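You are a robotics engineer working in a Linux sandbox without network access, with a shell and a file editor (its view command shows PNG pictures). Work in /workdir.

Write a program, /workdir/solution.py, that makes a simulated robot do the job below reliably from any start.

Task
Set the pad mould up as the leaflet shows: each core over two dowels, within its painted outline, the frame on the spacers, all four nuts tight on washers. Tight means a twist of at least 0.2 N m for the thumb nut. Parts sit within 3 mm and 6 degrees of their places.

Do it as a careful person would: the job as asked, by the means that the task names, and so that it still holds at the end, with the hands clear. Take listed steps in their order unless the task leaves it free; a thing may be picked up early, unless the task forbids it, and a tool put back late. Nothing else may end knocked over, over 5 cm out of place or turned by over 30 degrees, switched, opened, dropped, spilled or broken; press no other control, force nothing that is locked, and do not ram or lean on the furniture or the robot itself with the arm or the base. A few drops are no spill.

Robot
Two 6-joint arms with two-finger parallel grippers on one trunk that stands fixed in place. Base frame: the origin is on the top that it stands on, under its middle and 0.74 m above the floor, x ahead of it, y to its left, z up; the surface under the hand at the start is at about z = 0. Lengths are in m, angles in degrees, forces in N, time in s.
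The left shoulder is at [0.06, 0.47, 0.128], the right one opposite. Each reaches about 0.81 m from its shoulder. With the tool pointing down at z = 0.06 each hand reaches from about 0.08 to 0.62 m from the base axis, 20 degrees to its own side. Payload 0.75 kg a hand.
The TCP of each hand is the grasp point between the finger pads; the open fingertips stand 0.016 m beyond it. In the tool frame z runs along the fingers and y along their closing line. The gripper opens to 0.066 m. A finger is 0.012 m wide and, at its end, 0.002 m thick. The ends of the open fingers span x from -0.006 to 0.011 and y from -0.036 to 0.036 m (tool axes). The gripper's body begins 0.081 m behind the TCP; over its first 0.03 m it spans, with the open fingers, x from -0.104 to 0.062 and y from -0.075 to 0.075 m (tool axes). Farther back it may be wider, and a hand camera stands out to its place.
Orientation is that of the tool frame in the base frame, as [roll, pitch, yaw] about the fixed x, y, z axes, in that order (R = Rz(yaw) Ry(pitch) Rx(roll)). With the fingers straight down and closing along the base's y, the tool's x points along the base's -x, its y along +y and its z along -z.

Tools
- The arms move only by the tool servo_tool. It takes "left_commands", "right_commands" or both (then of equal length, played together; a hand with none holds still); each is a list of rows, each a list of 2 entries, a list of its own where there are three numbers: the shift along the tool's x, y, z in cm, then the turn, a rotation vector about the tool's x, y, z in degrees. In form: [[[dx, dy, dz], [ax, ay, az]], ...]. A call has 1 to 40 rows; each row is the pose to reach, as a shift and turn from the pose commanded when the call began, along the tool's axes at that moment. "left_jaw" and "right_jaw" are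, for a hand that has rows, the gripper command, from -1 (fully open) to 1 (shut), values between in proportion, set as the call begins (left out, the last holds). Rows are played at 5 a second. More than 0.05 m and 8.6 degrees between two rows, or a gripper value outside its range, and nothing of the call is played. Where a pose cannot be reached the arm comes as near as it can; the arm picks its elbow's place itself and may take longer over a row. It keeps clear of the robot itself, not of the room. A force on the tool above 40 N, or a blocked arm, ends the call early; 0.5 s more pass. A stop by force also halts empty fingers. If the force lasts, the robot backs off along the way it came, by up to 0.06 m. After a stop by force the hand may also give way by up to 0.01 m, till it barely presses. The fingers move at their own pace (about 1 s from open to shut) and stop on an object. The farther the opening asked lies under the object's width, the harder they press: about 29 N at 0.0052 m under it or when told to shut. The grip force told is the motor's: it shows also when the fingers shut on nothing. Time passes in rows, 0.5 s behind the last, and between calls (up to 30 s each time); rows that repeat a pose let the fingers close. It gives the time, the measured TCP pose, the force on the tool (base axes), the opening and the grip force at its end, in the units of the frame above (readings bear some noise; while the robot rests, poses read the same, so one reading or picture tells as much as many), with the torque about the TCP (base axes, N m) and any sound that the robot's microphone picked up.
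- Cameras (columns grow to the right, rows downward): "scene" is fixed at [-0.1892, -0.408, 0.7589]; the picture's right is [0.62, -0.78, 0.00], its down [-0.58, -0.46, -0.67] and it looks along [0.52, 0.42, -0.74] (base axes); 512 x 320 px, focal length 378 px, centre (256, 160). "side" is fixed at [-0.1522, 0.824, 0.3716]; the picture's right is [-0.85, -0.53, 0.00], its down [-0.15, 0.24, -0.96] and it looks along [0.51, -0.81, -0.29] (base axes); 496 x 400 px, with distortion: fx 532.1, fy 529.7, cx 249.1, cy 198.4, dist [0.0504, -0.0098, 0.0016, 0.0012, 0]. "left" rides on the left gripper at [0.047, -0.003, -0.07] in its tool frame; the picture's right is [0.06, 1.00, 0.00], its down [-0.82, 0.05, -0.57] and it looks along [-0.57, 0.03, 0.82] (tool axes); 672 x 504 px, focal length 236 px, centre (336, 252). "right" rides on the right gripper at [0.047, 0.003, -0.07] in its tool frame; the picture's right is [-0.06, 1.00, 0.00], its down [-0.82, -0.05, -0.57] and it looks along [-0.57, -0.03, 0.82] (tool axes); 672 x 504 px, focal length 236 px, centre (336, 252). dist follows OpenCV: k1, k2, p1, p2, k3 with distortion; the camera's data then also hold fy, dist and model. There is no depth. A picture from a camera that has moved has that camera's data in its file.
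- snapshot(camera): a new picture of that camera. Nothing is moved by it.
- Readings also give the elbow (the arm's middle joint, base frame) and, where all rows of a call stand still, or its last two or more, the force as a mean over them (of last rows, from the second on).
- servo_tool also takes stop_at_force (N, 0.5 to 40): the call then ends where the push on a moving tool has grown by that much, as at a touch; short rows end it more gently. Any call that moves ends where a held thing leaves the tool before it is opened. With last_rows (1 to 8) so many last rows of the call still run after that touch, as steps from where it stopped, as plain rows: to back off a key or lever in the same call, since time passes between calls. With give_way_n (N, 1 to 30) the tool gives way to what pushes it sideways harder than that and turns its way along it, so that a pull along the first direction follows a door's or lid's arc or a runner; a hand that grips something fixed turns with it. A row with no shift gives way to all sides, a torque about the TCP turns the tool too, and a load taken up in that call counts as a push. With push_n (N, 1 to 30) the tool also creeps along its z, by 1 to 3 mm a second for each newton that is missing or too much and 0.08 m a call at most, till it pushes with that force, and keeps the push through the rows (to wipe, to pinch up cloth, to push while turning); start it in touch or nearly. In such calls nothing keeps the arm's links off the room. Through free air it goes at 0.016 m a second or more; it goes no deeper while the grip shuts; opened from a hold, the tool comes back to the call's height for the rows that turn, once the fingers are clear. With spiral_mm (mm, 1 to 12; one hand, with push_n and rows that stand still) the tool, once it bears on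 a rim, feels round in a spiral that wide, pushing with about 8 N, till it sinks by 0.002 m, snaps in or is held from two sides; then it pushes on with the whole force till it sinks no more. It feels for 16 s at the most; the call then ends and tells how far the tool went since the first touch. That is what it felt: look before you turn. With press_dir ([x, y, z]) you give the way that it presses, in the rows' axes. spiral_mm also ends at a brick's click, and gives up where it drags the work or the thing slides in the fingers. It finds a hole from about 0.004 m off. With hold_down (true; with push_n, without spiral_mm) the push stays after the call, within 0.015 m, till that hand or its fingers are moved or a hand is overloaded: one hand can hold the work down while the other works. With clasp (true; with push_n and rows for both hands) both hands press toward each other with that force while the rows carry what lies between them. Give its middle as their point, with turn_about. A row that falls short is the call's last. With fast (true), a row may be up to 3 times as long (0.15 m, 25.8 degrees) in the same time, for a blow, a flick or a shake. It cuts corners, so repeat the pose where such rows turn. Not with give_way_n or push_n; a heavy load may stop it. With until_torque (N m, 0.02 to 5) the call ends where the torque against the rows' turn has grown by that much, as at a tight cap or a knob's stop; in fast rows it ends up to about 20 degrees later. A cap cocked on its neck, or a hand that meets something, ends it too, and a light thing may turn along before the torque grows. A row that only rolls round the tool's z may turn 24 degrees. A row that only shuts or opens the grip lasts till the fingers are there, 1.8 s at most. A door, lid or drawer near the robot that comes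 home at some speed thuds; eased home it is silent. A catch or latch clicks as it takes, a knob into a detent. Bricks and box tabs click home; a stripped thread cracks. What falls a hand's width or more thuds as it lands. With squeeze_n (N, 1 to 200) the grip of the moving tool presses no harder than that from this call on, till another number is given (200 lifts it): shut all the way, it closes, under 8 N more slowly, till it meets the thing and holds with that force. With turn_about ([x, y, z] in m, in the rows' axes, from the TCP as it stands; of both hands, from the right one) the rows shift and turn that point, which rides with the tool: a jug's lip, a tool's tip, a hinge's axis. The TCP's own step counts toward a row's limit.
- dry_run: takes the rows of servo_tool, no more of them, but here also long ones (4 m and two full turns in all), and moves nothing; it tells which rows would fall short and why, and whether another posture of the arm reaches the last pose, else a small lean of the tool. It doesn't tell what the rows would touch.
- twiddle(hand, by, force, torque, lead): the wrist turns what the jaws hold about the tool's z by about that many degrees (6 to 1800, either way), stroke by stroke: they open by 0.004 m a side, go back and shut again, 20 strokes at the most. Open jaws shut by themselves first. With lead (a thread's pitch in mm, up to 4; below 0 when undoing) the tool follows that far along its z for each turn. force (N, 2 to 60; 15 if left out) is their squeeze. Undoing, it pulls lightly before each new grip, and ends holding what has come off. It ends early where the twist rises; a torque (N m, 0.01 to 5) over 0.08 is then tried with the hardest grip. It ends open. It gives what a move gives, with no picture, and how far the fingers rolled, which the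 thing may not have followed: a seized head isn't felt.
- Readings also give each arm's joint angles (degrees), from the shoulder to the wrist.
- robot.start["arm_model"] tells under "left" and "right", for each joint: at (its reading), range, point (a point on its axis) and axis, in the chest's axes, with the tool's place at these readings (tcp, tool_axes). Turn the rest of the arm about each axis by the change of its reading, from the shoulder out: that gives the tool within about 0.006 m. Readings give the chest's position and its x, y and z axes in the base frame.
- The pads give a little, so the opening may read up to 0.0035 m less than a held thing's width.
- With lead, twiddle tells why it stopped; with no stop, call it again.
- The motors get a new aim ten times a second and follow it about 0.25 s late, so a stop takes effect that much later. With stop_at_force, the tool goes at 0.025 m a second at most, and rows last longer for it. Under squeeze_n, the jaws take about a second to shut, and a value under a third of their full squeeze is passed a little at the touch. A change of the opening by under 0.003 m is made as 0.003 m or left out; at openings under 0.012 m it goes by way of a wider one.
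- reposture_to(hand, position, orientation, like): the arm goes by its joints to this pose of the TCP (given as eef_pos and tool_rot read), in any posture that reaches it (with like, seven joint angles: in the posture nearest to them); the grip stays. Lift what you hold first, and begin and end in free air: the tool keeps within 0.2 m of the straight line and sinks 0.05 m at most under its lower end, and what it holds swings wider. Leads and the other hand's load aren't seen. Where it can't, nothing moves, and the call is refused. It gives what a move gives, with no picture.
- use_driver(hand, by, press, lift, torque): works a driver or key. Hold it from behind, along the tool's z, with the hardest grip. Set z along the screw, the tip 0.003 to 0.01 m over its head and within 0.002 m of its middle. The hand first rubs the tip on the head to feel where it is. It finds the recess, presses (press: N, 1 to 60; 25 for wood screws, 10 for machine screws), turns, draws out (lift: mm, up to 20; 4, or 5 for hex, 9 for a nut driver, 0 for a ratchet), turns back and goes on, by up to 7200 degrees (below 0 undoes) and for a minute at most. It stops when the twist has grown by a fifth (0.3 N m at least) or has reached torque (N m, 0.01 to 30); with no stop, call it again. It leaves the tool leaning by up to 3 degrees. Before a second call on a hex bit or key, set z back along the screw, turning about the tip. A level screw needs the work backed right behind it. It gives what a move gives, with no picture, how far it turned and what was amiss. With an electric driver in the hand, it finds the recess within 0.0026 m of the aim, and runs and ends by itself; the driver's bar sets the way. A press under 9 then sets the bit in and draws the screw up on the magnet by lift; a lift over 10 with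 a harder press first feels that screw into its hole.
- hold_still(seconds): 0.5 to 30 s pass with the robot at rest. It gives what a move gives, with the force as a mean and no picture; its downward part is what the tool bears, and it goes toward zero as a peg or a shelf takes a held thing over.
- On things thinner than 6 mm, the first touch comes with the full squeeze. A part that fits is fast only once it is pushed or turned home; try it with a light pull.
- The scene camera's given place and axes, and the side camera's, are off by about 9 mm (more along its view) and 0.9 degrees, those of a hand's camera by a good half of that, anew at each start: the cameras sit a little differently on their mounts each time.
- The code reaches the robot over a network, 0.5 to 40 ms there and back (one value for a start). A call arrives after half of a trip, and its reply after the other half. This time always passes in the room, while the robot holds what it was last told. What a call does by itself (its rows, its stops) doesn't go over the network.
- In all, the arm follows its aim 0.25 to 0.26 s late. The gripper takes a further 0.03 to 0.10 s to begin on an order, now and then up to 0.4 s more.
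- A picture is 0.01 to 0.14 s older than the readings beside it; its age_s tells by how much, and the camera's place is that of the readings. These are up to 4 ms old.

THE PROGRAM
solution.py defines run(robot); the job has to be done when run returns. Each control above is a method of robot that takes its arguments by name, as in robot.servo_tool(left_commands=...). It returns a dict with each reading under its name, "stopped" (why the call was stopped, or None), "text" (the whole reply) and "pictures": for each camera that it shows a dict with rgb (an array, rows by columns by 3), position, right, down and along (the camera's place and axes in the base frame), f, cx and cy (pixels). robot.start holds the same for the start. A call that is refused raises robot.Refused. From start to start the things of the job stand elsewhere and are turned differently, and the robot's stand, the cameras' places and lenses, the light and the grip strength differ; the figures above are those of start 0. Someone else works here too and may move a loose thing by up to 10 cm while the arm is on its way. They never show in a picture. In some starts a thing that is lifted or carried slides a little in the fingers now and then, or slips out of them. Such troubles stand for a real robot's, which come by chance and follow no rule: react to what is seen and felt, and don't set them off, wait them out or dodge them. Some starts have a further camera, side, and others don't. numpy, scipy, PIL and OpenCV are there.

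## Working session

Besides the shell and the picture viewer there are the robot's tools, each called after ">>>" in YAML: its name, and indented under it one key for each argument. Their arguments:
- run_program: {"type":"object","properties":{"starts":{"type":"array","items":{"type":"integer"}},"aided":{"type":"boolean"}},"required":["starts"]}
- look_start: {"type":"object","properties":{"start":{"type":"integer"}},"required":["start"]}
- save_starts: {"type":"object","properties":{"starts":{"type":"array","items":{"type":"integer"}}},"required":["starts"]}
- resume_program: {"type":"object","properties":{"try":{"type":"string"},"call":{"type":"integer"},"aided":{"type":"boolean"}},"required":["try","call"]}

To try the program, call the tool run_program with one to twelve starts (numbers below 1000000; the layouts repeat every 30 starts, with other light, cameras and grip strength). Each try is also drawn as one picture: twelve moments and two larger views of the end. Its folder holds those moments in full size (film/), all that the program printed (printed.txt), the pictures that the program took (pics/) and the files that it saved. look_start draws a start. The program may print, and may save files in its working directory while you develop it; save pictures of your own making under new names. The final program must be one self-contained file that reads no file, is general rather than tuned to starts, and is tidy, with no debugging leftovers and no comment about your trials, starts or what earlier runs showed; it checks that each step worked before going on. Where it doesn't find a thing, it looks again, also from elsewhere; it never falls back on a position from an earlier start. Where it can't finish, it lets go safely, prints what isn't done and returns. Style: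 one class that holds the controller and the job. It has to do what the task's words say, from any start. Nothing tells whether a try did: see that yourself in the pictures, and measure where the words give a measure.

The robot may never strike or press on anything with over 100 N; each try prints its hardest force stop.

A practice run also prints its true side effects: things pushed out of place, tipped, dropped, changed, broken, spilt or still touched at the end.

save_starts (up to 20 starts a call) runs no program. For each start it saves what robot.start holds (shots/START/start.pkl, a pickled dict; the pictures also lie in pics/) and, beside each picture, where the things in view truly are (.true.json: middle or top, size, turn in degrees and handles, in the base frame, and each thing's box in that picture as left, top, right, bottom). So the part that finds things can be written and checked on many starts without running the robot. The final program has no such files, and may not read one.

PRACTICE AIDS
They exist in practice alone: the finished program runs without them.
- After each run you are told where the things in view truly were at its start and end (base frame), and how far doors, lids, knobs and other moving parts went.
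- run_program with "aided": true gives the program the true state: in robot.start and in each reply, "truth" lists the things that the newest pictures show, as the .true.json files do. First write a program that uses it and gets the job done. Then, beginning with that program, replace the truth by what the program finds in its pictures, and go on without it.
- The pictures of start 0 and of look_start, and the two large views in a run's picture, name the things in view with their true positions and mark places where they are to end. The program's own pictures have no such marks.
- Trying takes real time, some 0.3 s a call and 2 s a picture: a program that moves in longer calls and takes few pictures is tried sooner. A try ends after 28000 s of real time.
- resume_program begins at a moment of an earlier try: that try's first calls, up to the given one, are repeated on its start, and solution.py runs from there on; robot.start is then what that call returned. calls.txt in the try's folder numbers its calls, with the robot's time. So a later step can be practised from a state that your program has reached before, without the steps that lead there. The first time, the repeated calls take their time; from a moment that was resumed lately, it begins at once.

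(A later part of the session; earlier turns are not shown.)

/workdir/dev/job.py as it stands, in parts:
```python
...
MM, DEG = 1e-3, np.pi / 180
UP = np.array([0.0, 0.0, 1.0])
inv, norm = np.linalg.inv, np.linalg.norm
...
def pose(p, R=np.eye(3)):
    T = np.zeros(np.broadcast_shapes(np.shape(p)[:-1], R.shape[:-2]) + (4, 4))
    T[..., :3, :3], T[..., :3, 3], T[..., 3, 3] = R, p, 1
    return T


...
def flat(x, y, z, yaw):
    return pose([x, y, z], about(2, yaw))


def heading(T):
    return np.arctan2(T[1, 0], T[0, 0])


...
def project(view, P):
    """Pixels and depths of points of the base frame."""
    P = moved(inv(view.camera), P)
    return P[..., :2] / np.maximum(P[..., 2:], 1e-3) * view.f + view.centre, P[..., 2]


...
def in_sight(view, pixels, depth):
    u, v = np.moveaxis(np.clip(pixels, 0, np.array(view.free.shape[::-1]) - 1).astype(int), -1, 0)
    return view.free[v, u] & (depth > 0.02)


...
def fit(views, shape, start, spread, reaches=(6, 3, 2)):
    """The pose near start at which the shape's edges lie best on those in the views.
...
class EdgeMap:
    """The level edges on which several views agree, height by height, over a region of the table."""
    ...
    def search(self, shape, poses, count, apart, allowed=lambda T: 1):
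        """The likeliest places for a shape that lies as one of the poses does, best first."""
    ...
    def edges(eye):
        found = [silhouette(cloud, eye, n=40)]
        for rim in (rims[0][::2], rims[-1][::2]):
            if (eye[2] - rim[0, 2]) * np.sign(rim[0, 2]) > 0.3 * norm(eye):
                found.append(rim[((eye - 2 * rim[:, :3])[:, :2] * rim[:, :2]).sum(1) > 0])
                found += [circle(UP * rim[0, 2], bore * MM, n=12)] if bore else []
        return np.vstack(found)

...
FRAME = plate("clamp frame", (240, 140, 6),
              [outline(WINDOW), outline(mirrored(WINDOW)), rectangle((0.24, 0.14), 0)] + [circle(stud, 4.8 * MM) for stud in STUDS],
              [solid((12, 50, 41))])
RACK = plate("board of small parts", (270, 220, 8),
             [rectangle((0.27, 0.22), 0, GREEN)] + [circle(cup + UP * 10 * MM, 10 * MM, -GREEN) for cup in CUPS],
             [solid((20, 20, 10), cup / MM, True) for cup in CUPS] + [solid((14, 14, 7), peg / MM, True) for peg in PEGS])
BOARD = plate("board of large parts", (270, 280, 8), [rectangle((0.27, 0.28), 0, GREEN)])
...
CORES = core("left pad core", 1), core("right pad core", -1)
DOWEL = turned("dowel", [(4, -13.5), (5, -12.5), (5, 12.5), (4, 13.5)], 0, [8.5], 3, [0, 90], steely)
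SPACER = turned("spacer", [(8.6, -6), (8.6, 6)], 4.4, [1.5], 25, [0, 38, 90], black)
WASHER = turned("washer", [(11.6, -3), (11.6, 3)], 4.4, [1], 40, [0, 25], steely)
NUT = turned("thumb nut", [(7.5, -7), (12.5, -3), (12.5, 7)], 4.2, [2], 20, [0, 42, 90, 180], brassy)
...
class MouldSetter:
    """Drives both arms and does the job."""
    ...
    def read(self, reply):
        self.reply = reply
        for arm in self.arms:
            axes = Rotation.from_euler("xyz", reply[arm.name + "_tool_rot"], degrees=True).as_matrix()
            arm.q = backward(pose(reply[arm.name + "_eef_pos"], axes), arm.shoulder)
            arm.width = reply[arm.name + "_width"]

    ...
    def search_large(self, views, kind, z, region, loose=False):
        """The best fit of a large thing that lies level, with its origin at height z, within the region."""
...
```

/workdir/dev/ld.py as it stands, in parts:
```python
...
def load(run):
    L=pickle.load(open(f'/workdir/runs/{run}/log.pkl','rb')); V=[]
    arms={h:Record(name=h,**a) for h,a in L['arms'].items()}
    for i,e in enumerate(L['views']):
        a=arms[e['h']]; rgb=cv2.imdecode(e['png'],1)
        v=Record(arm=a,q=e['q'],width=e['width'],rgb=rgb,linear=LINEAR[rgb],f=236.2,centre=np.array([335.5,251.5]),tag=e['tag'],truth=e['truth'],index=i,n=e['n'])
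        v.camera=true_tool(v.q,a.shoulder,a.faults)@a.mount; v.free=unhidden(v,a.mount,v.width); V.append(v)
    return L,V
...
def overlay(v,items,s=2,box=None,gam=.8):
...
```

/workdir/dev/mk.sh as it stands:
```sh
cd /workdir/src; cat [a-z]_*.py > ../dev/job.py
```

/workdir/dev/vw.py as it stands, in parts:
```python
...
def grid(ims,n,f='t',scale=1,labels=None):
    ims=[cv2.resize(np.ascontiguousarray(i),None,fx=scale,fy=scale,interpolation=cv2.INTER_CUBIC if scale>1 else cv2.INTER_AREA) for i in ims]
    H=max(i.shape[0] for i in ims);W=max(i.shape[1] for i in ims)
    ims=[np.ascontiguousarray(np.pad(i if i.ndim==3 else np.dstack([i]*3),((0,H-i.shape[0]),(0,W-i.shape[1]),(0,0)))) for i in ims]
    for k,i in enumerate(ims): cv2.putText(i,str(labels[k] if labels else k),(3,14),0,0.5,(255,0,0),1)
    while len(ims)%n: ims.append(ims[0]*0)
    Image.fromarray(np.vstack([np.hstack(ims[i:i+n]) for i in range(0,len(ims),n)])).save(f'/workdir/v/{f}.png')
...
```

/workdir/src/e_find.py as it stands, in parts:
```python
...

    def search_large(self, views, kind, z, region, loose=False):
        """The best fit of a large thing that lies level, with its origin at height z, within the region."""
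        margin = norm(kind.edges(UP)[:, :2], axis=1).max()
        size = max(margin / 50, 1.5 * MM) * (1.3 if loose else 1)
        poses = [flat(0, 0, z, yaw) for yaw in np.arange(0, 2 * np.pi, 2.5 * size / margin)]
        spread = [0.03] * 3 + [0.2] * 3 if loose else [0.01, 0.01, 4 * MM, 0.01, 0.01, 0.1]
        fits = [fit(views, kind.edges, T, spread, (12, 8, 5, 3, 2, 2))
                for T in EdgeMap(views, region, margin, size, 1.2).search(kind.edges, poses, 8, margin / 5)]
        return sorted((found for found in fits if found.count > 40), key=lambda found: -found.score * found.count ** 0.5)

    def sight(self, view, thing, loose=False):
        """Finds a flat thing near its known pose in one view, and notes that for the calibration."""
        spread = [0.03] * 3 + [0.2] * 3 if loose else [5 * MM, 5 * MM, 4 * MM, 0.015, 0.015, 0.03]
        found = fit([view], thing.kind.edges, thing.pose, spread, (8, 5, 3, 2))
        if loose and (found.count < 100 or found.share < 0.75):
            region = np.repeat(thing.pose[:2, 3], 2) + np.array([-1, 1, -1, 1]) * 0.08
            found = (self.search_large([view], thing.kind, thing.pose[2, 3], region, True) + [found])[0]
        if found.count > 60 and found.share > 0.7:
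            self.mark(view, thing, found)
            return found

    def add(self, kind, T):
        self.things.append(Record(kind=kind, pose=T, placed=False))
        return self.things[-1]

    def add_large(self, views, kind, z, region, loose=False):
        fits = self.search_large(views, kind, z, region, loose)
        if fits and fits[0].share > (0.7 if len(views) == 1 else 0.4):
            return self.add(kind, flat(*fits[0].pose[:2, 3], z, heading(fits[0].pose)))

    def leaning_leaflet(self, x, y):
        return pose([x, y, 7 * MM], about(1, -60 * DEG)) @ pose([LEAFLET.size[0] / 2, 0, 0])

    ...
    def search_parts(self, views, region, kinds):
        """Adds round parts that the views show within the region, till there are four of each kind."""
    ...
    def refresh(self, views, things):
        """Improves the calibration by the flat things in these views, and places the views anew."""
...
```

>>> run_program:
  starts: [1,2,3,5,9,17,22,23]
  aided: true

```text
start 1: the program ran to its end; ended at 120 s after 78 calls; force stops 0; side effects: none; picture: runs/012_start1/film.png
truly, at the start (base frame, m): mould base middle [0.343, 0.107, 0.029], turned -97.0 degrees; left pad core middle [0.269, 0.327, 0.026], turned -180.0 degrees; right pad core middle [0.229, 0.494, 0.026], turned -100.0 degrees; clamp frame middle [0.484, 0.443, 0.032], turned -15.0 degrees; dowel pin middle [0.206, -0.11, 0.005], turned -69.0 degrees; spacer sleeve middle [0.361, -0.053, 0.008], turned -179.0 degrees; thick washer middle [0.323, -0.099, 0.018], turned 90.0 degrees; dowel pin middle [0.258, -0.107, 0.022], turned 61.0 degrees; spacer sleeve middle [0.483, -0.2, 0.014], turned -65.0 degrees; thick washer middle [0.323, -0.153, 0.018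], turned 90.0 degrees; dowel pin middle [0.445, -0.182, 0.022], turned -166.0 degrees; spacer sleeve middle [0.481, -0.138, 0.014], turned -100.0 degrees; thick washer middle [0.323, -0.207, 0.018], turned 90.0 degrees; dowel pin middle [0.425, -0.248, 0.022], turned 162.0 degrees; spacer sleeve middle [0.44, -0.221, 0.014], turned -7.0 degrees; thick washer middle [0.323, -0.261, 0.018], turned 90.0 degrees
truly, at the end (base frame, m): mould base middle [0.343, 0.107, 0.029], turned -97.0 degrees; left pad core middle [0.269, 0.327, 0.026], turned -180.0 degrees; right pad core middle [0.229, 0.494, 0.026], turned -100.0 degrees; clamp frame middle [0.484, 0.443, 0.032], turned -15.0 degrees; dowel pin middle [0.206, -0.11, 0.005], turned -69.0 degrees; spacer sleeve middle [0.361, -0.053, 0.008], turned -179.0 degrees; thick washer middle [0.323, -0.099, 0.018], turned 90.0 degrees; dowel pin middle [0.258, -0.107, 0.022], turned 61.0 degrees; spacer sleeve middle [0.483, -0.2, 0.014], turned -65.0 degrees; thick washer middle [0.323, -0.153, 0.018], turned 90.0 degrees; dowel pin middle [0.445, -0.182, 0.022], turned -166.0 degrees; spacer sleeve middle [0.481, -0.138, 0.014], turned -100.0 degrees; thick washer middle [0.323, -0.207, 0.018], turned 90.0 degrees; dowel pin middle [0.425, -0.248, 0.022], turned 162.0 degrees; spacer sleeve middle [0.44, -0.221, 0.014], turned -7.0 degrees; thick washer middle [0.323, -0.261, 0.018], turned 90.0 degrees
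[9, 8] [601.53 100.86 138.71]
calls 78 sim 119.5 real 62 in calls 58

start 2: the program ran to its end; ended at 108 s after 78 calls; force stops 0; side effects: none; picture: runs/012_start2/film.png
truly, at the start (base frame, m): mould base middle [0.251, 0.097, 0.029], turned -87.0 degrees; left pad core middle [0.286, 0.319, 0.026], turned 175.0 degrees; right pad core middle [0.277, 0.476, 0.026], turned 13.0 degrees; clamp frame middle [0.407, 0.395, 0.032], turned -90.0 degrees; dowel pin middle [0.393, -0.232, 0.022], turned 86.0 degrees; spacer sleeve middle [0.373, -0.099, 0.014], turned 10.0 degrees; thick washer middle [0.331, -0.118, 0.018], turned 91.0 degrees; dowel pin middle [0.415, -0.163, 0.022], turned -154.0 degrees; spacer sleeve middle [0.44, -0.24, 0.014], turned 54.0 degrees; thick washer middle [0.333, -0.172, 0.018], turned 91.0 degrees; dowel pin middle [0.365, -0.229, 0.022], turned -171.0 degrees; spacer sleeve middle [0.469, -0.204, 0.014], turned 96.0 degrees; thick washer middle [0.334, -0.226, 0.018], turned 91.0 degrees; dowel pin middle [0.494, -0.087, 0.022], turned -156.0 degrees; spacer sleeve middle [0.482, -0.135, 0.014], turned -28.0 degrees; thick washer middle [0.335, -0.28, 0.018], turned 91.0 degrees
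truly, at the end (base frame, m): mould base middle [0.251, 0.097, 0.029], turned -87.0 degrees; left pad core middle [0.286, 0.319, 0.026], turned 175.0 degrees; right pad core middle [0.277, 0.476, 0.026], turned 13.0 degrees; clamp frame middle [0.407, 0.395, 0.032], turned -90.0 degrees; dowel pin middle [0.393, -0.232, 0.022], turned 86.0 degrees; spacer sleeve middle [0.373, -0.099, 0.014], turned 10.0 degrees; thick washer middle [0.331, -0.118, 0.018], turned 91.0 degrees; dowel pin middle [0.415, -0.163, 0.022], turned -154.0 degrees; spacer sleeve middle [0.44, -0.24, 0.014], turned 54.0 degrees; thick washer middle [0.333, -0.172, 0.018], turned 91.0 degrees; dowel pin middle [0.365, -0.229, 0.022], turned -171.0 degrees; spacer sleeve middle [0.469, -0.204, 0.014], turned 96.0 degrees; thick washer middle [0.334, -0.226, 0.018], turned 91.0 degrees; dowel pin middle [0.494, -0.087, 0.022], turned -156.0 degrees; spacer sleeve middle [0.482, -0.135, 0.014], turned -28.0 degrees; thick washer middle [0.335, -0.28, 0.018], turned 91.0 degrees
[9, 8] [589.75 159.47 138.34]
calls 78 sim 108.0 real 65 in calls 59

start 3: the program ran to its end; ended at 122 s after 78 calls; force stops 0; side effects: none; picture: runs/012_start3/film.png
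truly, at the start (base frame, m): mould base middle [0.277, 0.097, 0.029], turned -40.0 degrees; left pad core middle [0.202, 0.317, 0.026], turned -32.0 degrees; right pad core middle [0.221, 0.454, 0.026], turned 0.0 degrees; clamp frame middle [0.359, 0.386, 0.032], turned -90.0 degrees; dowel pin middle [0.191, -0.056, 0.005], turned 178.0 degrees; spacer sleeve middle [0.33, -0.083, 0.014], turned 80.0 degrees; thick washer middle [0.273, -0.099, 0.018], turned 90.0 degrees; dowel pin middle [0.376, -0.23, 0.022], turned 168.0 degrees; spacer sleeve middle [0.366, -0.299, 0.006], turned -69.0 degrees; thick washer middle [0.273, -0.153, 0.018], turned 90.0 degrees; dowel pin middle [0.32, -0.194, 0.022], turned 104.0 degrees; spacer sleeve middle [0.318, -0.156, 0.014], turned 54.0 degrees; thick washer middle [0.273, -0.207, 0.018], turned 90.0 degrees; dowel pin middle [0.436, -0.18, 0.022], turned -87.0 degrees; spacer sleeve middle [0.427, -0.262, 0.014], turned 7.0 degrees; thick washer middle [0.273, -0.261, 0.018], turned 90.0 degrees
truly, at the end (base frame, m): mould base middle [0.277, 0.097, 0.029], turned -40.0 degrees; left pad core middle [0.202, 0.317, 0.026], turned -32.0 degrees; right pad core middle [0.221, 0.454, 0.026], turned 0.0 degrees; clamp frame middle [0.359, 0.386, 0.032], turned -90.0 degrees; dowel pin middle [0.191, -0.056, 0.005], turned 178.0 degrees; spacer sleeve middle [0.33, -0.083, 0.014], turned 80.0 degrees; thick washer middle [0.273, -0.099, 0.018], turned 90.0 degrees; dowel pin middle [0.376, -0.23, 0.022], turned 168.0 degrees; spacer sleeve middle [0.366, -0.299, 0.006], turned -69.0 degrees; thick washer middle [0.273, -0.153, 0.018], turned 90.0 degrees; dowel pin middle [0.32, -0.194, 0.022], turned 104.0 degrees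; spacer sleeve middle [0.318, -0.156, 0.014], turned 54.0 degrees; thick washer middle [0.273, -0.207, 0.018], turned 90.0 degrees; dowel pin middle [0.436, -0.18, 0.022], turned -87.0 degrees; spacer sleeve middle [0.427, -0.262, 0.014], turned 7.0 degrees; thick washer middle [0.273, -0.261, 0.018], turned 90.0 degrees
[9, 8] [547.88 118.8  137.1 ]
calls 78 sim 121.9 real 64 in calls 59

start 5: the program ran to its end; ended at 116 s after 78 calls; force stops 0; side effects: none; picture: runs/012_start5/film.png
truly, at the start (base frame, m): mould base middle [0.244, 0.013, 0.029], turned 167.0 degrees; left pad core middle [0.276, 0.219, 0.026], turned -178.0 degrees; right pad core middle [0.245, 0.381, 0.026], turned -107.0 degrees; clamp frame middle [0.411, 0.292, 0.032], turned -88.0 degrees; dowel pin middle [0.427, -0.362, 0.022], turned -101.0 degrees; spacer sleeve middle [0.387, -0.199, 0.014], turned 90.0 degrees; thick washer middle [0.323, -0.199, 0.018], turned 90.0 degrees; dowel pin middle [0.465, -0.289, 0.022], turned -149.0 degrees; spacer sleeve middle [0.39, -0.287, 0.014], turned 90.0 degrees; thick washer middle [0.323, -0.253, 0.018], turned 90.0 degrees; dowel pin middle [0.499, -0.171, 0.014], turned 27.0 degrees; spacer sleeve middle [0.475, -0.204, 0.014], turned -171.0 degrees; thick washer middle [0.323, -0.307, 0.018], turned 90.0 degrees; dowel pin middle [0.467, -0.332, 0.022], turned -144.0 degrees; spacer sleeve middle [0.486, -0.243, 0.014], turned -93.0 degrees; thick washer middle [0.323, -0.361, 0.018], turned 90.0 degrees
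truly, at the end (base frame, m): mould base middle [0.244, 0.013, 0.029], turned 167.0 degrees; left pad core middle [0.276, 0.219, 0.026], turned -178.0 degrees; right pad core middle [0.245, 0.381, 0.026], turned -107.0 degrees; clamp frame middle [0.411, 0.292, 0.032], turned -88.0 degrees; dowel pin middle [0.427, -0.362, 0.022], turned -101.0 degrees; spacer sleeve middle [0.387, -0.199, 0.014], turned 90.0 degrees; thick washer middle [0.323, -0.199, 0.018], turned 90.0 degrees; dowel pin middle [0.465, -0.289, 0.022], turned -149.0 degrees; spacer sleeve middle [0.39, -0.287, 0.014], turned 90.0 degrees; thick washer middle [0.323, -0.253, 0.018], turned 90.0 degrees; dowel pin middle [0.499, -0.171, 0.014], turned 27.0 degrees; spacer sleeve middle [0.475, -0.204, 0.014], turned -171.0 degrees; thick washer middle [0.323, -0.307, 0.018], turned 90.0 degrees; dowel pin middle [0.467, -0.332, 0.022], turned -144.0 degrees; spacer sleeve middle [0.486, -0.243, 0.014], turned -93.0 degrees; thick washer middle [0.323, -0.361, 0.018], turned 90.0 degrees
[9, 8] [591.4   -9.38 138.06]
calls 78 sim 116.1 real 65 in calls 60

start 9: the program ran to its end; ended at 117 s after 78 calls; force stops 0; side effects: none; picture: runs/012_start9/film.png
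truly, at the start (base frame, m): mould base middle [0.325, 0.104, 0.029], turned -39.0 degrees; left pad core middle [0.246, 0.325, 0.026], turned -18.0 degrees; right pad core middle [0.27, 0.48, 0.026], turned -132.0 degrees; clamp frame middle [0.407, 0.395, 0.032], turned -90.0 degrees; dowel pin middle [0.417, -0.228, 0.022], turned -2.0 degrees; spacer sleeve middle [0.421, -0.127, 0.014], turned -46.0 degrees; thick washer middle [0.319, -0.092, 0.018], turned 91.0 degrees; dowel pin middle [0.39, -0.266, 0.022], turned 22.0 degrees; spacer sleeve middle [0.363, -0.233, 0.014], turned -128.0 degrees; thick washer middle [0.32, -0.146, 0.018], turned 91.0 degrees; dowel pin middle [0.404, -0.298, 0.014], turned 153.0 degrees; spacer sleeve middle [0.399, -0.179, 0.014], turned 145.0 degrees; thick washer middle [0.322, -0.2, 0.018], turned 91.0 degrees; dowel pin middle [0.5, -0.075, 0.005], turned -91.0 degrees; spacer sleeve middle [0.486, -0.194, 0.014], turned 145.0 degrees; thick washer middle [0.323, -0.254, 0.018], turned 91.0 degrees
truly, at the end (base frame, m): mould base middle [0.325, 0.104, 0.029], turned -39.0 degrees; left pad core middle [0.246, 0.325, 0.026], turned -18.0 degrees; right pad core middle [0.27, 0.48, 0.026], turned -132.0 degrees; clamp frame middle [0.407, 0.395, 0.032], turned -90.0 degrees; dowel pin middle [0.417, -0.228, 0.022], turned -2.0 degrees; spacer sleeve middle [0.421, -0.127, 0.014], turned -46.0 degrees; thick washer middle [0.319, -0.092, 0.018], turned 91.0 degrees; dowel pin middle [0.39, -0.266, 0.022], turned 22.0 degrees; spacer sleeve middle [0.363, -0.233, 0.014], turned -128.0 degrees; thick washer middle [0.32, -0.146, 0.018], turned 91.0 degrees; dowel pin middle [0.404, -0.298, 0.014], turned 153.0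 degrees; spacer sleeve middle [0.399, -0.179, 0.014], turned 145.0 degrees; thick washer middle [0.322, -0.2, 0.018], turned 91.0 degrees; dowel pin middle [0.5, -0.075, 0.005], turned -91.0 degrees; spacer sleeve middle [0.486, -0.194, 0.014], turned 145.0 degrees; thick washer middle [0.323, -0.254, 0.018], turned 91.0 degrees
[9, 8] [597.45 107.12 137.49]
calls 78 sim 116.9 real 67 in calls 62

start 17: the program ran to its end; ended at 113 s after 78 calls; force stops 0; side effects: none; picture: runs/012_start17/film.png
truly, at the start (base frame, m): mould base middle [0.241, 0.073, 0.029], turned -172.0 degrees; left pad core middle [0.261, 0.294, 0.026], turned -127.0 degrees; right pad core middle [0.248, 0.49, 0.026], turned -111.0 degrees; clamp frame middle [0.474, 0.435, 0.032], turned 7.0 degrees; dowel pin middle [0.411, -0.225, 0.022], turned 10.0 degrees; spacer sleeve middle [0.436, -0.01, 0.006], turned 119.0 degrees; thick washer middle [0.323, -0.099, 0.018], turned 90.0 degrees; dowel pin middle [0.411, -0.262, 0.022], turned -49.0 degrees; spacer sleeve middle [0.429, -0.158, 0.014], turned 157.0 degrees; thick washer middle [0.323, -0.153, 0.018], turned 90.0 degrees; dowel pin middle [0.221, -0.061, 0.014], turned -41.0 degrees; spacer sleeve middle [0.489, -0.206, 0.014], turned -33.0 degrees; thick washer middle [0.323, -0.207, 0.018], turned 90.0 degrees; dowel pin middle [0.292, -0.146, 0.022], turned 105.0 degrees; spacer sleeve middle [0.468, -0.054, 0.008], turned 173.0 degrees; thick washer middle [0.323, -0.261, 0.018], turned 90.0 degrees
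truly, at the end (base frame, m): mould base middle [0.241, 0.073, 0.029], turned -172.0 degrees; left pad core middle [0.261, 0.294, 0.026], turned -127.0 degrees; right pad core middle [0.248, 0.49, 0.026], turned -111.0 degrees; clamp frame middle [0.474, 0.435, 0.032], turned 7.0 degrees; dowel pin middle [0.411, -0.225, 0.022], turned 10.0 degrees; spacer sleeve middle [0.436, -0.01, 0.006], turned 119.0 degrees; thick washer middle [0.323, -0.099, 0.018], turned 90.0 degrees; dowel pin middle [0.411, -0.262, 0.022], turned -49.0 degrees; spacer sleeve middle [0.429, -0.158, 0.014], turned 157.0 degrees; thick washer middle [0.323, -0.153, 0.018], turned 90.0 degrees; dowel pin middle [0.221, -0.061, 0.014], turned -41.0 degrees; spacer sleeve middle [0.489, -0.206, 0.014], turned -33.0 degrees; thick washer middle [0.323, -0.207, 0.018], turned 90.0 degrees; dowel pin middle [0.292, -0.146, 0.022], turned 105.0 degrees; spacer sleeve middle [0.468, -0.054, 0.008], turned 173.0 degrees; thick washer middle [0.323, -0.261, 0.018], turned 90.0 degrees
[9, 8] [587.95  95.91 137.9 ]
calls 78 sim 112.7 real 63 in calls 58

start 22: the program ran to its end; ended at 107 s after 78 calls; force stops 0; side effects: none; picture: runs/012_start22/film.png
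truly, at the start (base frame, m): mould base middle [0.196, 0.097, 0.029], turned 165.0 degrees; left pad core middle [0.177, 0.311, 0.026], turned -64.0 degrees; right pad core middle [0.216, 0.457, 0.026], turned 1.0 degrees; clamp frame middle [0.408, 0.454, 0.032], turned -6.0 degrees; dowel pin middle [0.209, -0.112, 0.022], turned 4.0 degrees; spacer sleeve middle [0.275, -0.035, 0.006], turned 171.0 degrees; thick washer middle [0.273, -0.099, 0.018], turned 90.0 degrees; dowel pin middle [0.349, -0.257, 0.022], turned -124.0 degrees; spacer sleeve middle [0.433, -0.186, 0.014], turned 46.0 degrees; thick washer middle [0.273, -0.153, 0.018], turned 90.0 degrees; dowel pin middle [0.447, -0.265, 0.014], turned -148.0 degrees; spacer sleeve middle [0.173, -0.119, 0.014], turned -104.0 degrees; thick washer middle [0.273, -0.207, 0.018], turned 90.0 degrees; dowel pin middle [0.38, -0.237, 0.022], turned 113.0 degrees; spacer sleeve middle [0.18, -0.052, 0.008], turned -177.0 degrees; thick washer middle [0.273, -0.261, 0.018], turned 90.0 degrees
truly, at the end (base frame, m): mould base middle [0.196, 0.097, 0.029], turned 165.0 degrees; left pad core middle [0.177, 0.311, 0.026], turned -64.0 degrees; right pad core middle [0.216, 0.457, 0.026], turned 1.0 degrees; clamp frame middle [0.408, 0.454, 0.032], turned -6.0 degrees; dowel pin middle [0.209, -0.112, 0.022], turned 4.0 degrees; spacer sleeve middle [0.275, -0.035, 0.006], turned 171.0 degrees; thick washer middle [0.273, -0.099, 0.018], turned 90.0 degrees; dowel pin middle [0.349, -0.257, 0.022], turned -124.0 degrees; spacer sleeve middle [0.433, -0.186, 0.014], turned 46.0 degrees; thick washer middle [0.273, -0.153, 0.018], turned 90.0 degrees; dowel pin middle [0.447, -0.265, 0.014], turned -148.0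 degrees; spacer sleeve middle [0.173, -0.119, 0.014], turned -104.0 degrees; thick washer middle [0.273, -0.207, 0.018], turned 90.0 degrees; dowel pin middle [0.38, -0.237, 0.022], turned 113.0 degrees; spacer sleeve middle [0.18, -0.052, 0.008], turned -177.0 degrees; thick washer middle [0.273, -0.261, 0.018], turned 90.0 degrees
[9, 8] [538.11 104.06 138.33]
calls 78 sim 106.5 real 61 in calls 57

start 23: the program ran to its end; ended at 116 s after 78 calls; force stops 0; side effects: none; picture: runs/012_start23/film.png
truly, at the start (base frame, m): mould base middle [0.23, 0.093, 0.029], turned 52.0 degrees; left pad core middle [0.238, 0.312, 0.026], turned -171.0 degrees; right pad core middle [0.221, 0.485, 0.026], turned -133.0 degrees; clamp frame middle [0.357, 0.395, 0.032], turned -90.0 degrees; dowel pin middle [0.354, -0.275, 0.022], turned 167.0 degrees; spacer sleeve middle [0.311, -0.072, 0.014], turned 113.0 degrees; thick washer middle [0.273, -0.099, 0.018], turned 90.0 degrees; dowel pin middle [0.426, -0.209, 0.022], turned 164.0 degrees; spacer sleeve middle [0.431, -0.262, 0.014], turned -86.0 degrees; thick washer middle [0.273, -0.153, 0.018], turned 90.0 degrees; dowel pin middle [0.409, -0.049, 0.005], turned 2.0 degrees; spacer sleeve middle [0.214, -0.129, 0.014], turned -149.0 degrees; thick washer middle [0.273, -0.207, 0.018], turned 90.0 degrees; dowel pin middle [0.424, -0.134, 0.022], turned -114.0 degrees; spacer sleeve middle [0.439, -0.101, 0.014], turned 174.0 degrees; thick washer middle [0.273, -0.261, 0.018], turned 90.0 degrees
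truly, at the end (base frame, m): mould base middle [0.23, 0.093, 0.029], turned 52.0 degrees; left pad core middle [0.238, 0.312, 0.026], turned -171.0 degrees; right pad core middle [0.221, 0.485, 0.026], turned -133.0 degrees; clamp frame middle [0.357, 0.395, 0.032], turned -90.0 degrees; dowel pin middle [0.354, -0.275, 0.022], turned 167.0 degrees; spacer sleeve middle [0.311, -0.072, 0.014], turned 113.0 degrees; thick washer middle [0.273, -0.099, 0.018], turned 90.0 degrees; dowel pin middle [0.426, -0.209, 0.022], turned 164.0 degrees; spacer sleeve middle [0.431, -0.262, 0.014], turned -86.0 degrees; thick washer middle [0.273, -0.153, 0.018], turned 90.0 degrees; dowel pin middle [0.409, -0.049, 0.005], turned 2.0 degrees; spacer sleeve middle [0.214, -0.129, 0.014], turned -149.0 degrees; thick washer middle [0.273, -0.207, 0.018], turned 90.0 degrees; dowel pin middle [0.424, -0.134, 0.022], turned -114.0 degrees; spacer sleeve middle [0.439, -0.101, 0.014], turned 174.0 degrees; thick washer middle [0.273, -0.261, 0.018], turned 90.0 degrees
[9, 8] [542.33 133.04 138.29]
calls 78 sim 116.0 real 63 in calls 57
```

```bash
cd /workdir/dev; cat >> ld.py <<'E'
class Fake:
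    def __init__(s): s.start=pickle.load(open('/workdir/shots/0/start.pkl','rb'))
def rebuild(run):
    L,V=load(run); J=MouldSetter(Fake())
    for a in J.arms: a.faults=L['arms'][a.name]['faults']; a.mount=L['arms'][a.name]['mount']
    for v in V: v.arm=getattr(J,v.arm.name)
    J.base=J.add(BASE,L['base']); J.leaflet.pose=L['leaflet']
    J.marks=[Record(arm=getattr(J,m['h']),q=m['q'],thing=J.base,seen=m['seen'],weight=m['weight']) for m in L['marks'] if m['name']=='mould base']
    return J,L,V
E
cat > p3.py <<'E'
from ld import *
for s in sys.argv[1:]:
    J,L,V=rebuild('012_start'+s); t=time.time()
    P=[v for v in V if v.tag=='parts']; G=[v for v in V if v.tag=='large']; th={t['name']:t for t in L['truth']}
    o=[]
    for kind,z,views,reg in((BOARD,.008,G,(.2,.5,.15,.55)),(FRAME,.014,G,(.15,.55,.15,.6)),(CORES[0],.008,G,(.1,.55,.15,.6)),(CORES[1],.008,G,(.1,.55,.15,.6)),(RACK,.008,P,(.2,.5,-.35,-.05))):
        F=J.search_large(views,kind,z,reg)
        def d(f):
            if kind.name not in th: return ''
            t=th[kind.name]; return '(%.0f %.0f)'%(norm(f.pose[:2,3]-t['centre'][:2])*1000,(heading(f.pose)/DEG-t['yaw']+180)%360-180)
        o.append(kind.name[:6]+' '+' '.join('%.2f/%.2f%s'%(f.score,f.share,d(f)) for f in F[:3]))
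    print(s,' | '.join(o),'%.1fs'%(time.time()-t))
E
python p3.py 1 2 3 5 & python p3.py 9 17 22 23; wait
```

```text
9 board  0.53/0.78 0.53/0.78 0.53/0.78 | clamp  0.67/0.81(3 -0) 0.42/0.53(3 180) 0.24/0.32(1 -6) | left p 0.46/0.66(3 -1) 0.32/0.41(192 -73) 0.32/0.50(5 2) | right  0.71/0.87(3 -1) 0.70/0.87(3 -1) 0.35/0.43(186 41) | board  0.32/0.48 0.32/0.48 0.30/0.44 4.6s
17 board  0.43/0.63 0.43/0.63 0.30/0.43 | clamp  0.74/0.85(4 0) 0.44/0.52(4 -180) 0.27/0.32(4 -3) | left p 0.47/0.67(4 -1) 0.47/0.66(4 -1) 0.26/0.30(208 135) | right  0.64/0.92(2 -0) 0.64/0.92(2 -0) 0.27/0.31(279 128) | board  0.33/0.46 0.31/0.41 0.22/0.29 4.4s
22 board  0.45/0.70 0.45/0.70 0.45/0.69 | clamp  0.67/0.81(8 0) 0.44/0.54(8 -180) 0.26/0.34(40 -180) | left p 0.54/0.79(8 -0) 0.27/0.33(242 60) 0.27/0.33(242 61) | right  0.75/0.88(7 -0) 0.27/0.33(248 0) 0.40/0.54(12 2) | board  0.31/0.46 0.31/0.46 0.27/0.36 4.6s
23 board  0.55/0.80 0.55/0.79 0.55/0.79 | clamp  0.65/0.77(6 0) 0.42/0.52(6 -180) 0.25/0.32(51 -180) | left p 0.65/0.84(7 0) 0.65/0.82(7 0) 0.35/0.47(168 81) | right  0.66/0.80(7 1) 0.66/0.80(7 0) 0.40/0.51(187 44) | board  0.22/0.30 0.23/0.32 0.14/0.19 4.7s
1 board  0.21/0.40 0.21/0.40 0.14/0.25 | clamp  0.53/0.62(6 0) 0.32/0.39(7 -180) 0.22/0.29(6 -5) | left p 0.28/0.37(214 167) 0.31/0.38(199 85) 0.29/0.45(6 0) | right  0.20/0.23(364 175) 0.19/0.22(378 179) 0.17/0.33(177 89) | board  0.22/0.39 0.22/0.35 0.22/0.34 4.5s
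2 board  0.69/0.89 0.69/0.89 0.69/0.89 | clamp  0.63/0.75(1 0) 0.39/0.47(2 -180) 0.26/0.35(50 -180) | left p 0.58/0.79(1 0) 0.57/0.79(1 0) 0.57/0.79(1 1) | right  0.69/0.89(1 0) 0.69/0.89(1 0) 0.33/0.42(182 -104) | board  0.32/0.52 0.30/0.47 0.30/0.47 4.7s
3 board  0.63/0.86 0.63/0.86 0.63/0.86 | clamp  0.59/0.71(7 -0) 0.39/0.48(7 180) 0.21/0.30(92 -0) | left p 0.53/0.70(6 -2) 0.53/0.69(6 -2) 0.40/0.54(6 -1) | right  0.78/0.92(6 -0) 0.31/0.40(186 -91) 0.30/0.36(185 -91) | board  0.37/0.51 0.37/0.50 0.34/0.46 4.6s
5 board  0.43/0.75 0.43/0.74 0.43/0.74 | clamp  0.47/0.57(2 -0) 0.32/0.39(2 180) 0.23/0.29(2 -4) | left p 0.42/0.60(3 -1) 0.41/0.60(2 -0) 0.36/0.42(179 90) | right  0.47/0.61(1 -0) 0.47/0.60(1 -1) 0.47/0.60(1 -1) | board  0.26/0.38 0.27/0.39 0.26/0.39 4.6s
```

```bash
cd /workdir/dev; cat > p4.py <<'E'
from ld import *
J,L,V=rebuild('012_start1')
P=[v for v in V if v.tag=='parts']; G=[v for v in V if v.tag=='large']; th={t['name']:t for t in L['truth']}
R=J.search_large(P,RACK,.008,(.2,.5,-.35,-.05))[0].pose; print(R[:3,3],heading(R)/DEG,len(G),len(P))
B=J.search_large(G,BOARD,.008,(.2,.5,.15,.55))[0].pose
it=[(flat(*th[k.name]['centre'][:2],.008,th[k.name]['yaw']*DEG),k.edges) for k in CORES]
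grid([overlay(v,it+[(B,BOARD.edges)],1)[:400] for v in G[2:6]]+[overlay(v,[(R,RACK.edges)],1)[:400] for v in (P[3],P[7])],2)
E
python p4.py
```

```text
[ 0.36 -0.18  0.01] 179.8047561958917 6 15
```

View /workdir/v/t.png

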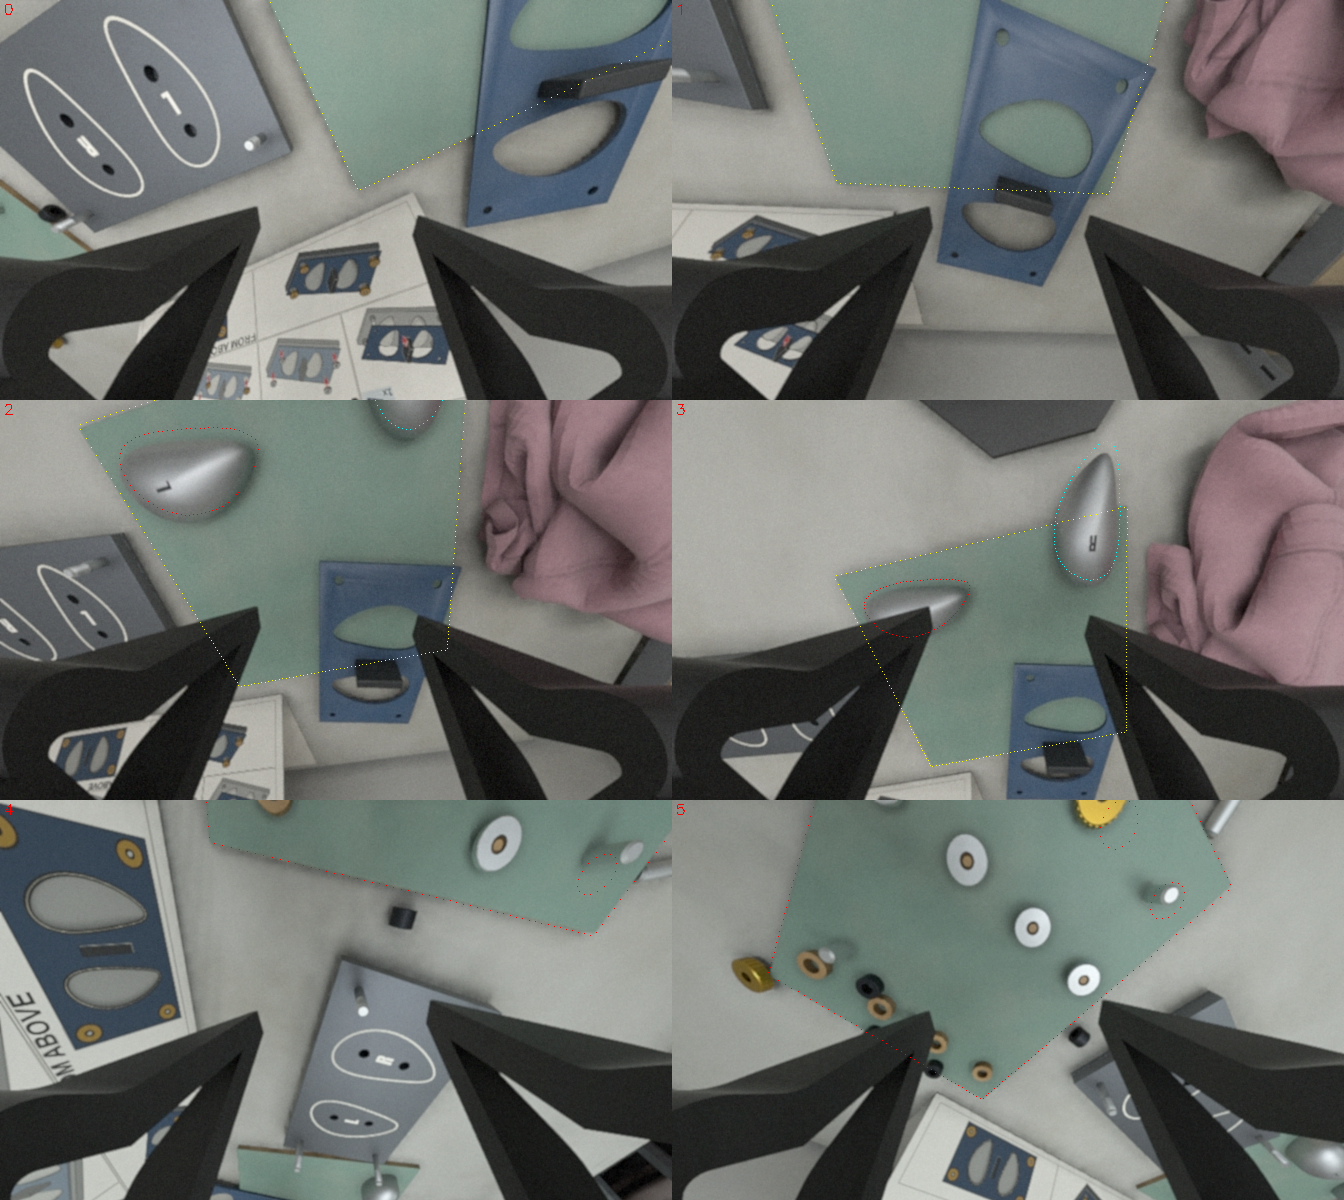

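```bash
cd /workdir/src; python - <<'E'
s=open('e_find.py').read()
a=s.index('    def search_large'); b=s.index('    def sight(')
s=s[:a]+'''    def fit_large(self, views, kind, T, loose=False):
        """Fits a large level thing near T. Its score tells how well the views, one by one, show it there."""
        spread = [0.03] * 3 + [0.2] * 3 if loose else [0.01, 0.01, 2 * MM, 0.005, 0.005, 0.1]
        found = fit(views, kind.edges, T, spread, (12, 8, 5, 3, 2) if len(views) == 1 else (12, 8, 5))
        fits = [fit([view], kind.edges, found.pose, [2 * MM] * 3 + [0.005] * 3, (4, 2)) for view in views]
        found.score = sum(one.score * one.total for one in fits) / (found.total + 40)
        return found

    def search_large(self, views, kind, z, region, loose=False):
        """The best fit of a large thing that lies level, with its origin at height z, within the region."""
        margin = norm(kind.edges(UP)[:, :2], axis=1).max()
        size = max(margin / 50, 1.5 * MM) * (1.3 if loose else 1)
        poses = [flat(0, 0, z, yaw) for yaw in np.arange(0, 2 * np.pi, 2.5 * size / margin)]
        poses = EdgeMap(views, region, margin, size, 1.2).search(kind.edges, poses, 8, margin / 5)
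        best = max((self.fit_large(views, kind, T, loose) for T in poses), key=lambda found: found.score, default=None)
        if best:
            others = [self.fit_large(views, kind, best.pose @ flat(0, 0, 0, k * np.pi / 2), loose) for k in (1, 2, 3)]
            best = max([best] + others, key=lambda found: found.score)
            return best if best.score > 0.4 else None

'''+s[b:]
s=s.replace('''            found = (self.search_large([view], thing.kind, thing.pose[2, 3], region, True) + [found])[0]
''','''            found = self.search_large([view], thing.kind, thing.pose[2, 3], region, True) or found
''')
a=s.index('        fits = self.search_large(views, kind, z, region, loose)'); b=s.index('    def leaning_leaflet')
s=s[:a]+'''        found = self.search_large(views, kind, z, region, loose)
        if found:
            return self.add(kind, flat(*found.pose[:2, 3], z, heading(found.pose)))

'''+s[b:]
open('e_find.py','w').write(s)
E
cd ../dev; sh mk.sh; cat > p3.py <<'E'
from ld import *
for s in sys.argv[1:]:
    J,L,V=rebuild('012_start'+s); t=time.time()
    P=[v for v in V if v.tag=='parts']; G=[v for v in V if v.tag=='large']; th={t['name']:t for t in L['truth']}
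    o=[]
    def go(kind,z,views,reg):
        f=J.search_large(views,kind,z,reg)
        if not f: o.append(kind.name+' NONE'); return
        t=th.get(kind.name)
        o.append(kind.name[:6]+' %.2f'%f.score+('(%.0f %.0f)'%(norm(f.pose[:2,3]-t['centre'][:2])*1000,(heading(f.pose)/DEG-t['yaw']+180)%360-180) if t else '(%.0f)'%(heading(f.pose)/DEG)))
        return J.add(kind,flat(*f.pose[:2,3],z,heading(f.pose)))
    J.board=go(BOARD,.008,G,(.2,.5,.15,.55)); J.frame=go(FRAME,.014,G,(.15,.55,.15,.6)); J.refresh(G,[J.board,J.frame,J.base])
    for k in CORES: go(k,.008,G,(.1,.55,.15,.6))
    J.rack=go(RACK,.008,P,(.2,.5,-.35,-.05)); J.refresh(P,[J.rack,J.base])
    print(s,' | '.join(o),'%.1fs'%(time.time()-t),len(J.marks)); t=time.time()
    J.search_parts(P,(.1,.56,-.45,.05),[NUT,WASHER,SPACER,DOWEL]); o=[]
    for p in J.things:
        if p.kind.round:
            T=[t for t in L['truth'] if p.kind.name.split()[-1] in t['name']]; lean=np.arccos(np.clip(p.pose[2,2],-1,1))/DEG
            if T: t_=min(T,key=lambda t:norm(p.pose[:3,3]-t['centre'])); d=(p.pose[:3,3]-t_['centre'])*1000; o.append('%s %.2f(%.0f,%.0f,%.0f%s)'%(p.kind.name[0],p.score,*d,'' if lean+t_['tilt']<1 else ' %.0f/%d'%(lean,t_['tilt'])))
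            else: o.append('n %.2f[z%.0f %.0f]'%(p.score,p.pose[2,3]*1000,lean))
    print('  ',len(o),' '.join(o),'%.1fs'%(time.time()-t))
E
python p3.py 1 2 3 5 > /tmp/a & python p3.py 9 17 22 23; wait; cat /tmp/a
```

```text
9 board  0.66(-0) | clamp  0.76(3 -0) | left p 0.49(3 -1) | right  0.57(3 -0) | board  0.50(-179) 6.5s 47
   15 n 0.64[z16 9] n 0.61[z17 0] n 0.58[z8 0] w 0.76(-7,1,2) w 0.74(-6,1,2) w 0.72(-6,1,2) w 0.70(-7,1,1) s 0.68(-6,0,2) s 0.67(-7,1,2) s 0.66(-7,0,2) s 0.65(-6,1,2) d 0.47(-7,0,2 93/90) d 0.40(-8,1,-0) d 0.34(-7,-9,8 89/90) d 0.34(-7,-0,-1) 22.9s
17 board  0.46(180) | clamp  0.81(4 0) | left p 0.45(4 -1) | right  0.48(2 -0) | board  0.59(180) 6.1s 44
   16 n 0.68[z8 0] n 0.56[z13 52] n 0.56[z16 0] n 0.54[z16 0] w 0.76(-6,-1,1) w 0.75(-6,-1,1) w 0.72(-7,-1,1) w 0.70(-7,-1,0 2/0) s 0.76(-6,-2,1) s 0.71(-6,-2,1 90/90) s 0.69(-7,-3,0) s 0.66(-7,-3,1) d 0.50(-6,-0,-0) d 0.47(-7,-1,-0) d 0.36(-7,-2,-1) d 0.35(46,158,-13 93/0) 21.9s
22 board  0.48(-179) | clamp  0.76(8 0) | left p 0.46(8 -1) | right  0.50(7 -0) | board  0.57(179) 6.4s 39
   15 n 0.57[z16 0] n 0.52[z8 11] n 0.45[z8 22] w 0.70(1,-4,1) w 0.70(1,-4,1 2/0) w 0.68(0,-4,1 2/0) w 0.58(-0,-4,1) s 0.70(1,-4,1 1/0) s 0.64(2,-3,2 89/90) s 0.63(0,-6,1) s 0.60(0,-2,0) d 0.43(1,-2,-0) d 0.39(-1,-5,-1) d 0.31(-0,-5,-1) d 0.29(-0,-6,-1) 21.7s
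23 board  0.66(-180) | clamp  0.68(7 0) | left p 0.62(6 0) | right  0.62(6 1) | board  0.54(-180) 6.6s 45
   13 n 0.51[z19 6] w 0.64(-3,2,1) w 0.62(-2,2,2) w 0.60(-2,2,1) w 0.55(-2,4,0) s 0.68(-3,3,2) s 0.68(-3,1,2 2/0) s 0.62(-3,3,2) s 0.59(-2,3,2) d 0.35(-8,-1,3 103/90) d 0.35(-1,3,-1) d 0.34(-2,5,-2 101/90) d 0.33(-2,4,0) 20.9s
1 board of large parts NONE | clamp  0.70(6 0) | left pad core NONE | right pad core NONE | board  0.44(0) 6.4s 42
   15 n 0.66[z9 1] n 0.59[z17 4] n 0.29[z15 180] w 0.71(3,-2,1 1/0) w 0.70(3,-2,1) w 0.69(3,-2,1) w 0.69(2,-2,1) s 0.66(3,-3,1 90/90) s 0.64(3,-3,1 2/0) s 0.60(2,-3,1 2/0) s 0.59(2,-4,1) d 0.37(3,-4,5 93/90) d 0.37(2,-3,-1) d 0.36(3,-2,0) d 0.29(2,-3,-1) 21.5s
2 board  0.79(-180) | clamp  0.74(1 0) | left p 0.62(1 0) | right  0.54(1 -0) | board  0.46(-179) 5.9s 47
   16 n 0.65[z16 0] n 0.57[z16 0] n 0.50[z8 0] n 0.42[z7 0] w 0.75(-0,2,1) w 0.74(1,1,1) w 0.70(0,1,1) w 0.68(0,1,1 1/0) s 0.70(0,1,1) s 0.62(0,1,1) s 0.58(0,1,1) s 0.57(1,1,1 1/0) d 0.46(-0,1,-1) d 0.35(1,1,0) d 0.30(-179,194,6 89/0) d 0.29(0,1,-1) 21.9s
3 board  0.74(180) | clamp  0.72(6 -0) | left p 0.52(5 -1) | right  0.54(5 0) | board  0.58(179) 6.8s 49
   15 n 0.67[z16 3] n 0.62[z17 3] n 0.55[z8 0] w 0.72(2,-1,2) w 0.71(2,-1,2) w 0.71(2,-1,2) w 0.61(1,-1,1) s 0.70(2,-1,2) s 0.67(2,-2,2) s 0.56(2,-2,2) s 0.50(1,-3,1) d 0.41(6,-2,5 91/90) d 0.38(2,-2,-0) d 0.36(2,-1,-0) d 0.34(2,-2,-1) 22.0s
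5 board  0.63(-178) | clamp  0.68(2 -0) | left p 0.52(3 0) | right  0.51(1 -1) | board  0.49(180) 6.1s 46
   13 n 0.61[z14 52] n 0.36[z15 0] w 0.72(-4,-1,2) w 0.71(-4,-1,2 2/0) w 0.68(-4,-2,1) w 0.60(-4,-2,1 3/0) s 0.60(-3,-2,2) s 0.58(-3,-2,2) s 0.46(-4,-2,1) d 0.34(-3,-3,-0) d 0.34(-4,-2,-1) d 0.28(-4,-2,-0) d 0.26(-303,184,12 101/0) 20.5s
```

```bash
cd /workdir/dev; cat > p5.py <<'E'
from ld import *
ims=[];big=[]
for s,off in(('2',(0,1)),('3',(2,-2)),('9',(-7,1)),('23',(-2,3))):
    J,L,V=rebuild('012_start'+s); P=[v for v in V if v.tag=='parts']
    D=[t for t in L['truth'] if t['name']=='dowel pin']
    for t in sorted(D,key=lambda t:-t['tilt'])[:2]:
        c=np.array(t['centre'])+np.r_[off,0]*MM
        ok=[v for v in P if in_sight(v,*project(v,c)) and (np.abs(project(v,c)[0]-[336,252])<[310,230]).all()]
        ok.sort(key=lambda v:norm(v.camera[:3,3]-c))
        ims+=[overlay(v,[],3,(c,25)) for v in ok[:4]]+[np.zeros((150,150,3),np.uint8)]*(4-len(ok[:4]))
    if s=='3':
        for yaw in(0,np.pi):
            f=J.fit_large(P,RACK,flat(.307,-.181,.008,yaw)); print(f.score,f.total,f.pose[:3,3]); big.append(overlay(P[7],[(f.pose,RACK.edges)],2)[:450,100:1300])
im=np.vstack([np.hstack(ims[i:i+8]) for i in range(0,32,8)]+big[:1])
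grid([im],1)
E
python p5.py
```

```text
0.5264405164777274 1768 [ 0.31 -0.18  0.01]
0.5823002357184204 1533 [ 0.31 -0.18  0.01]
```

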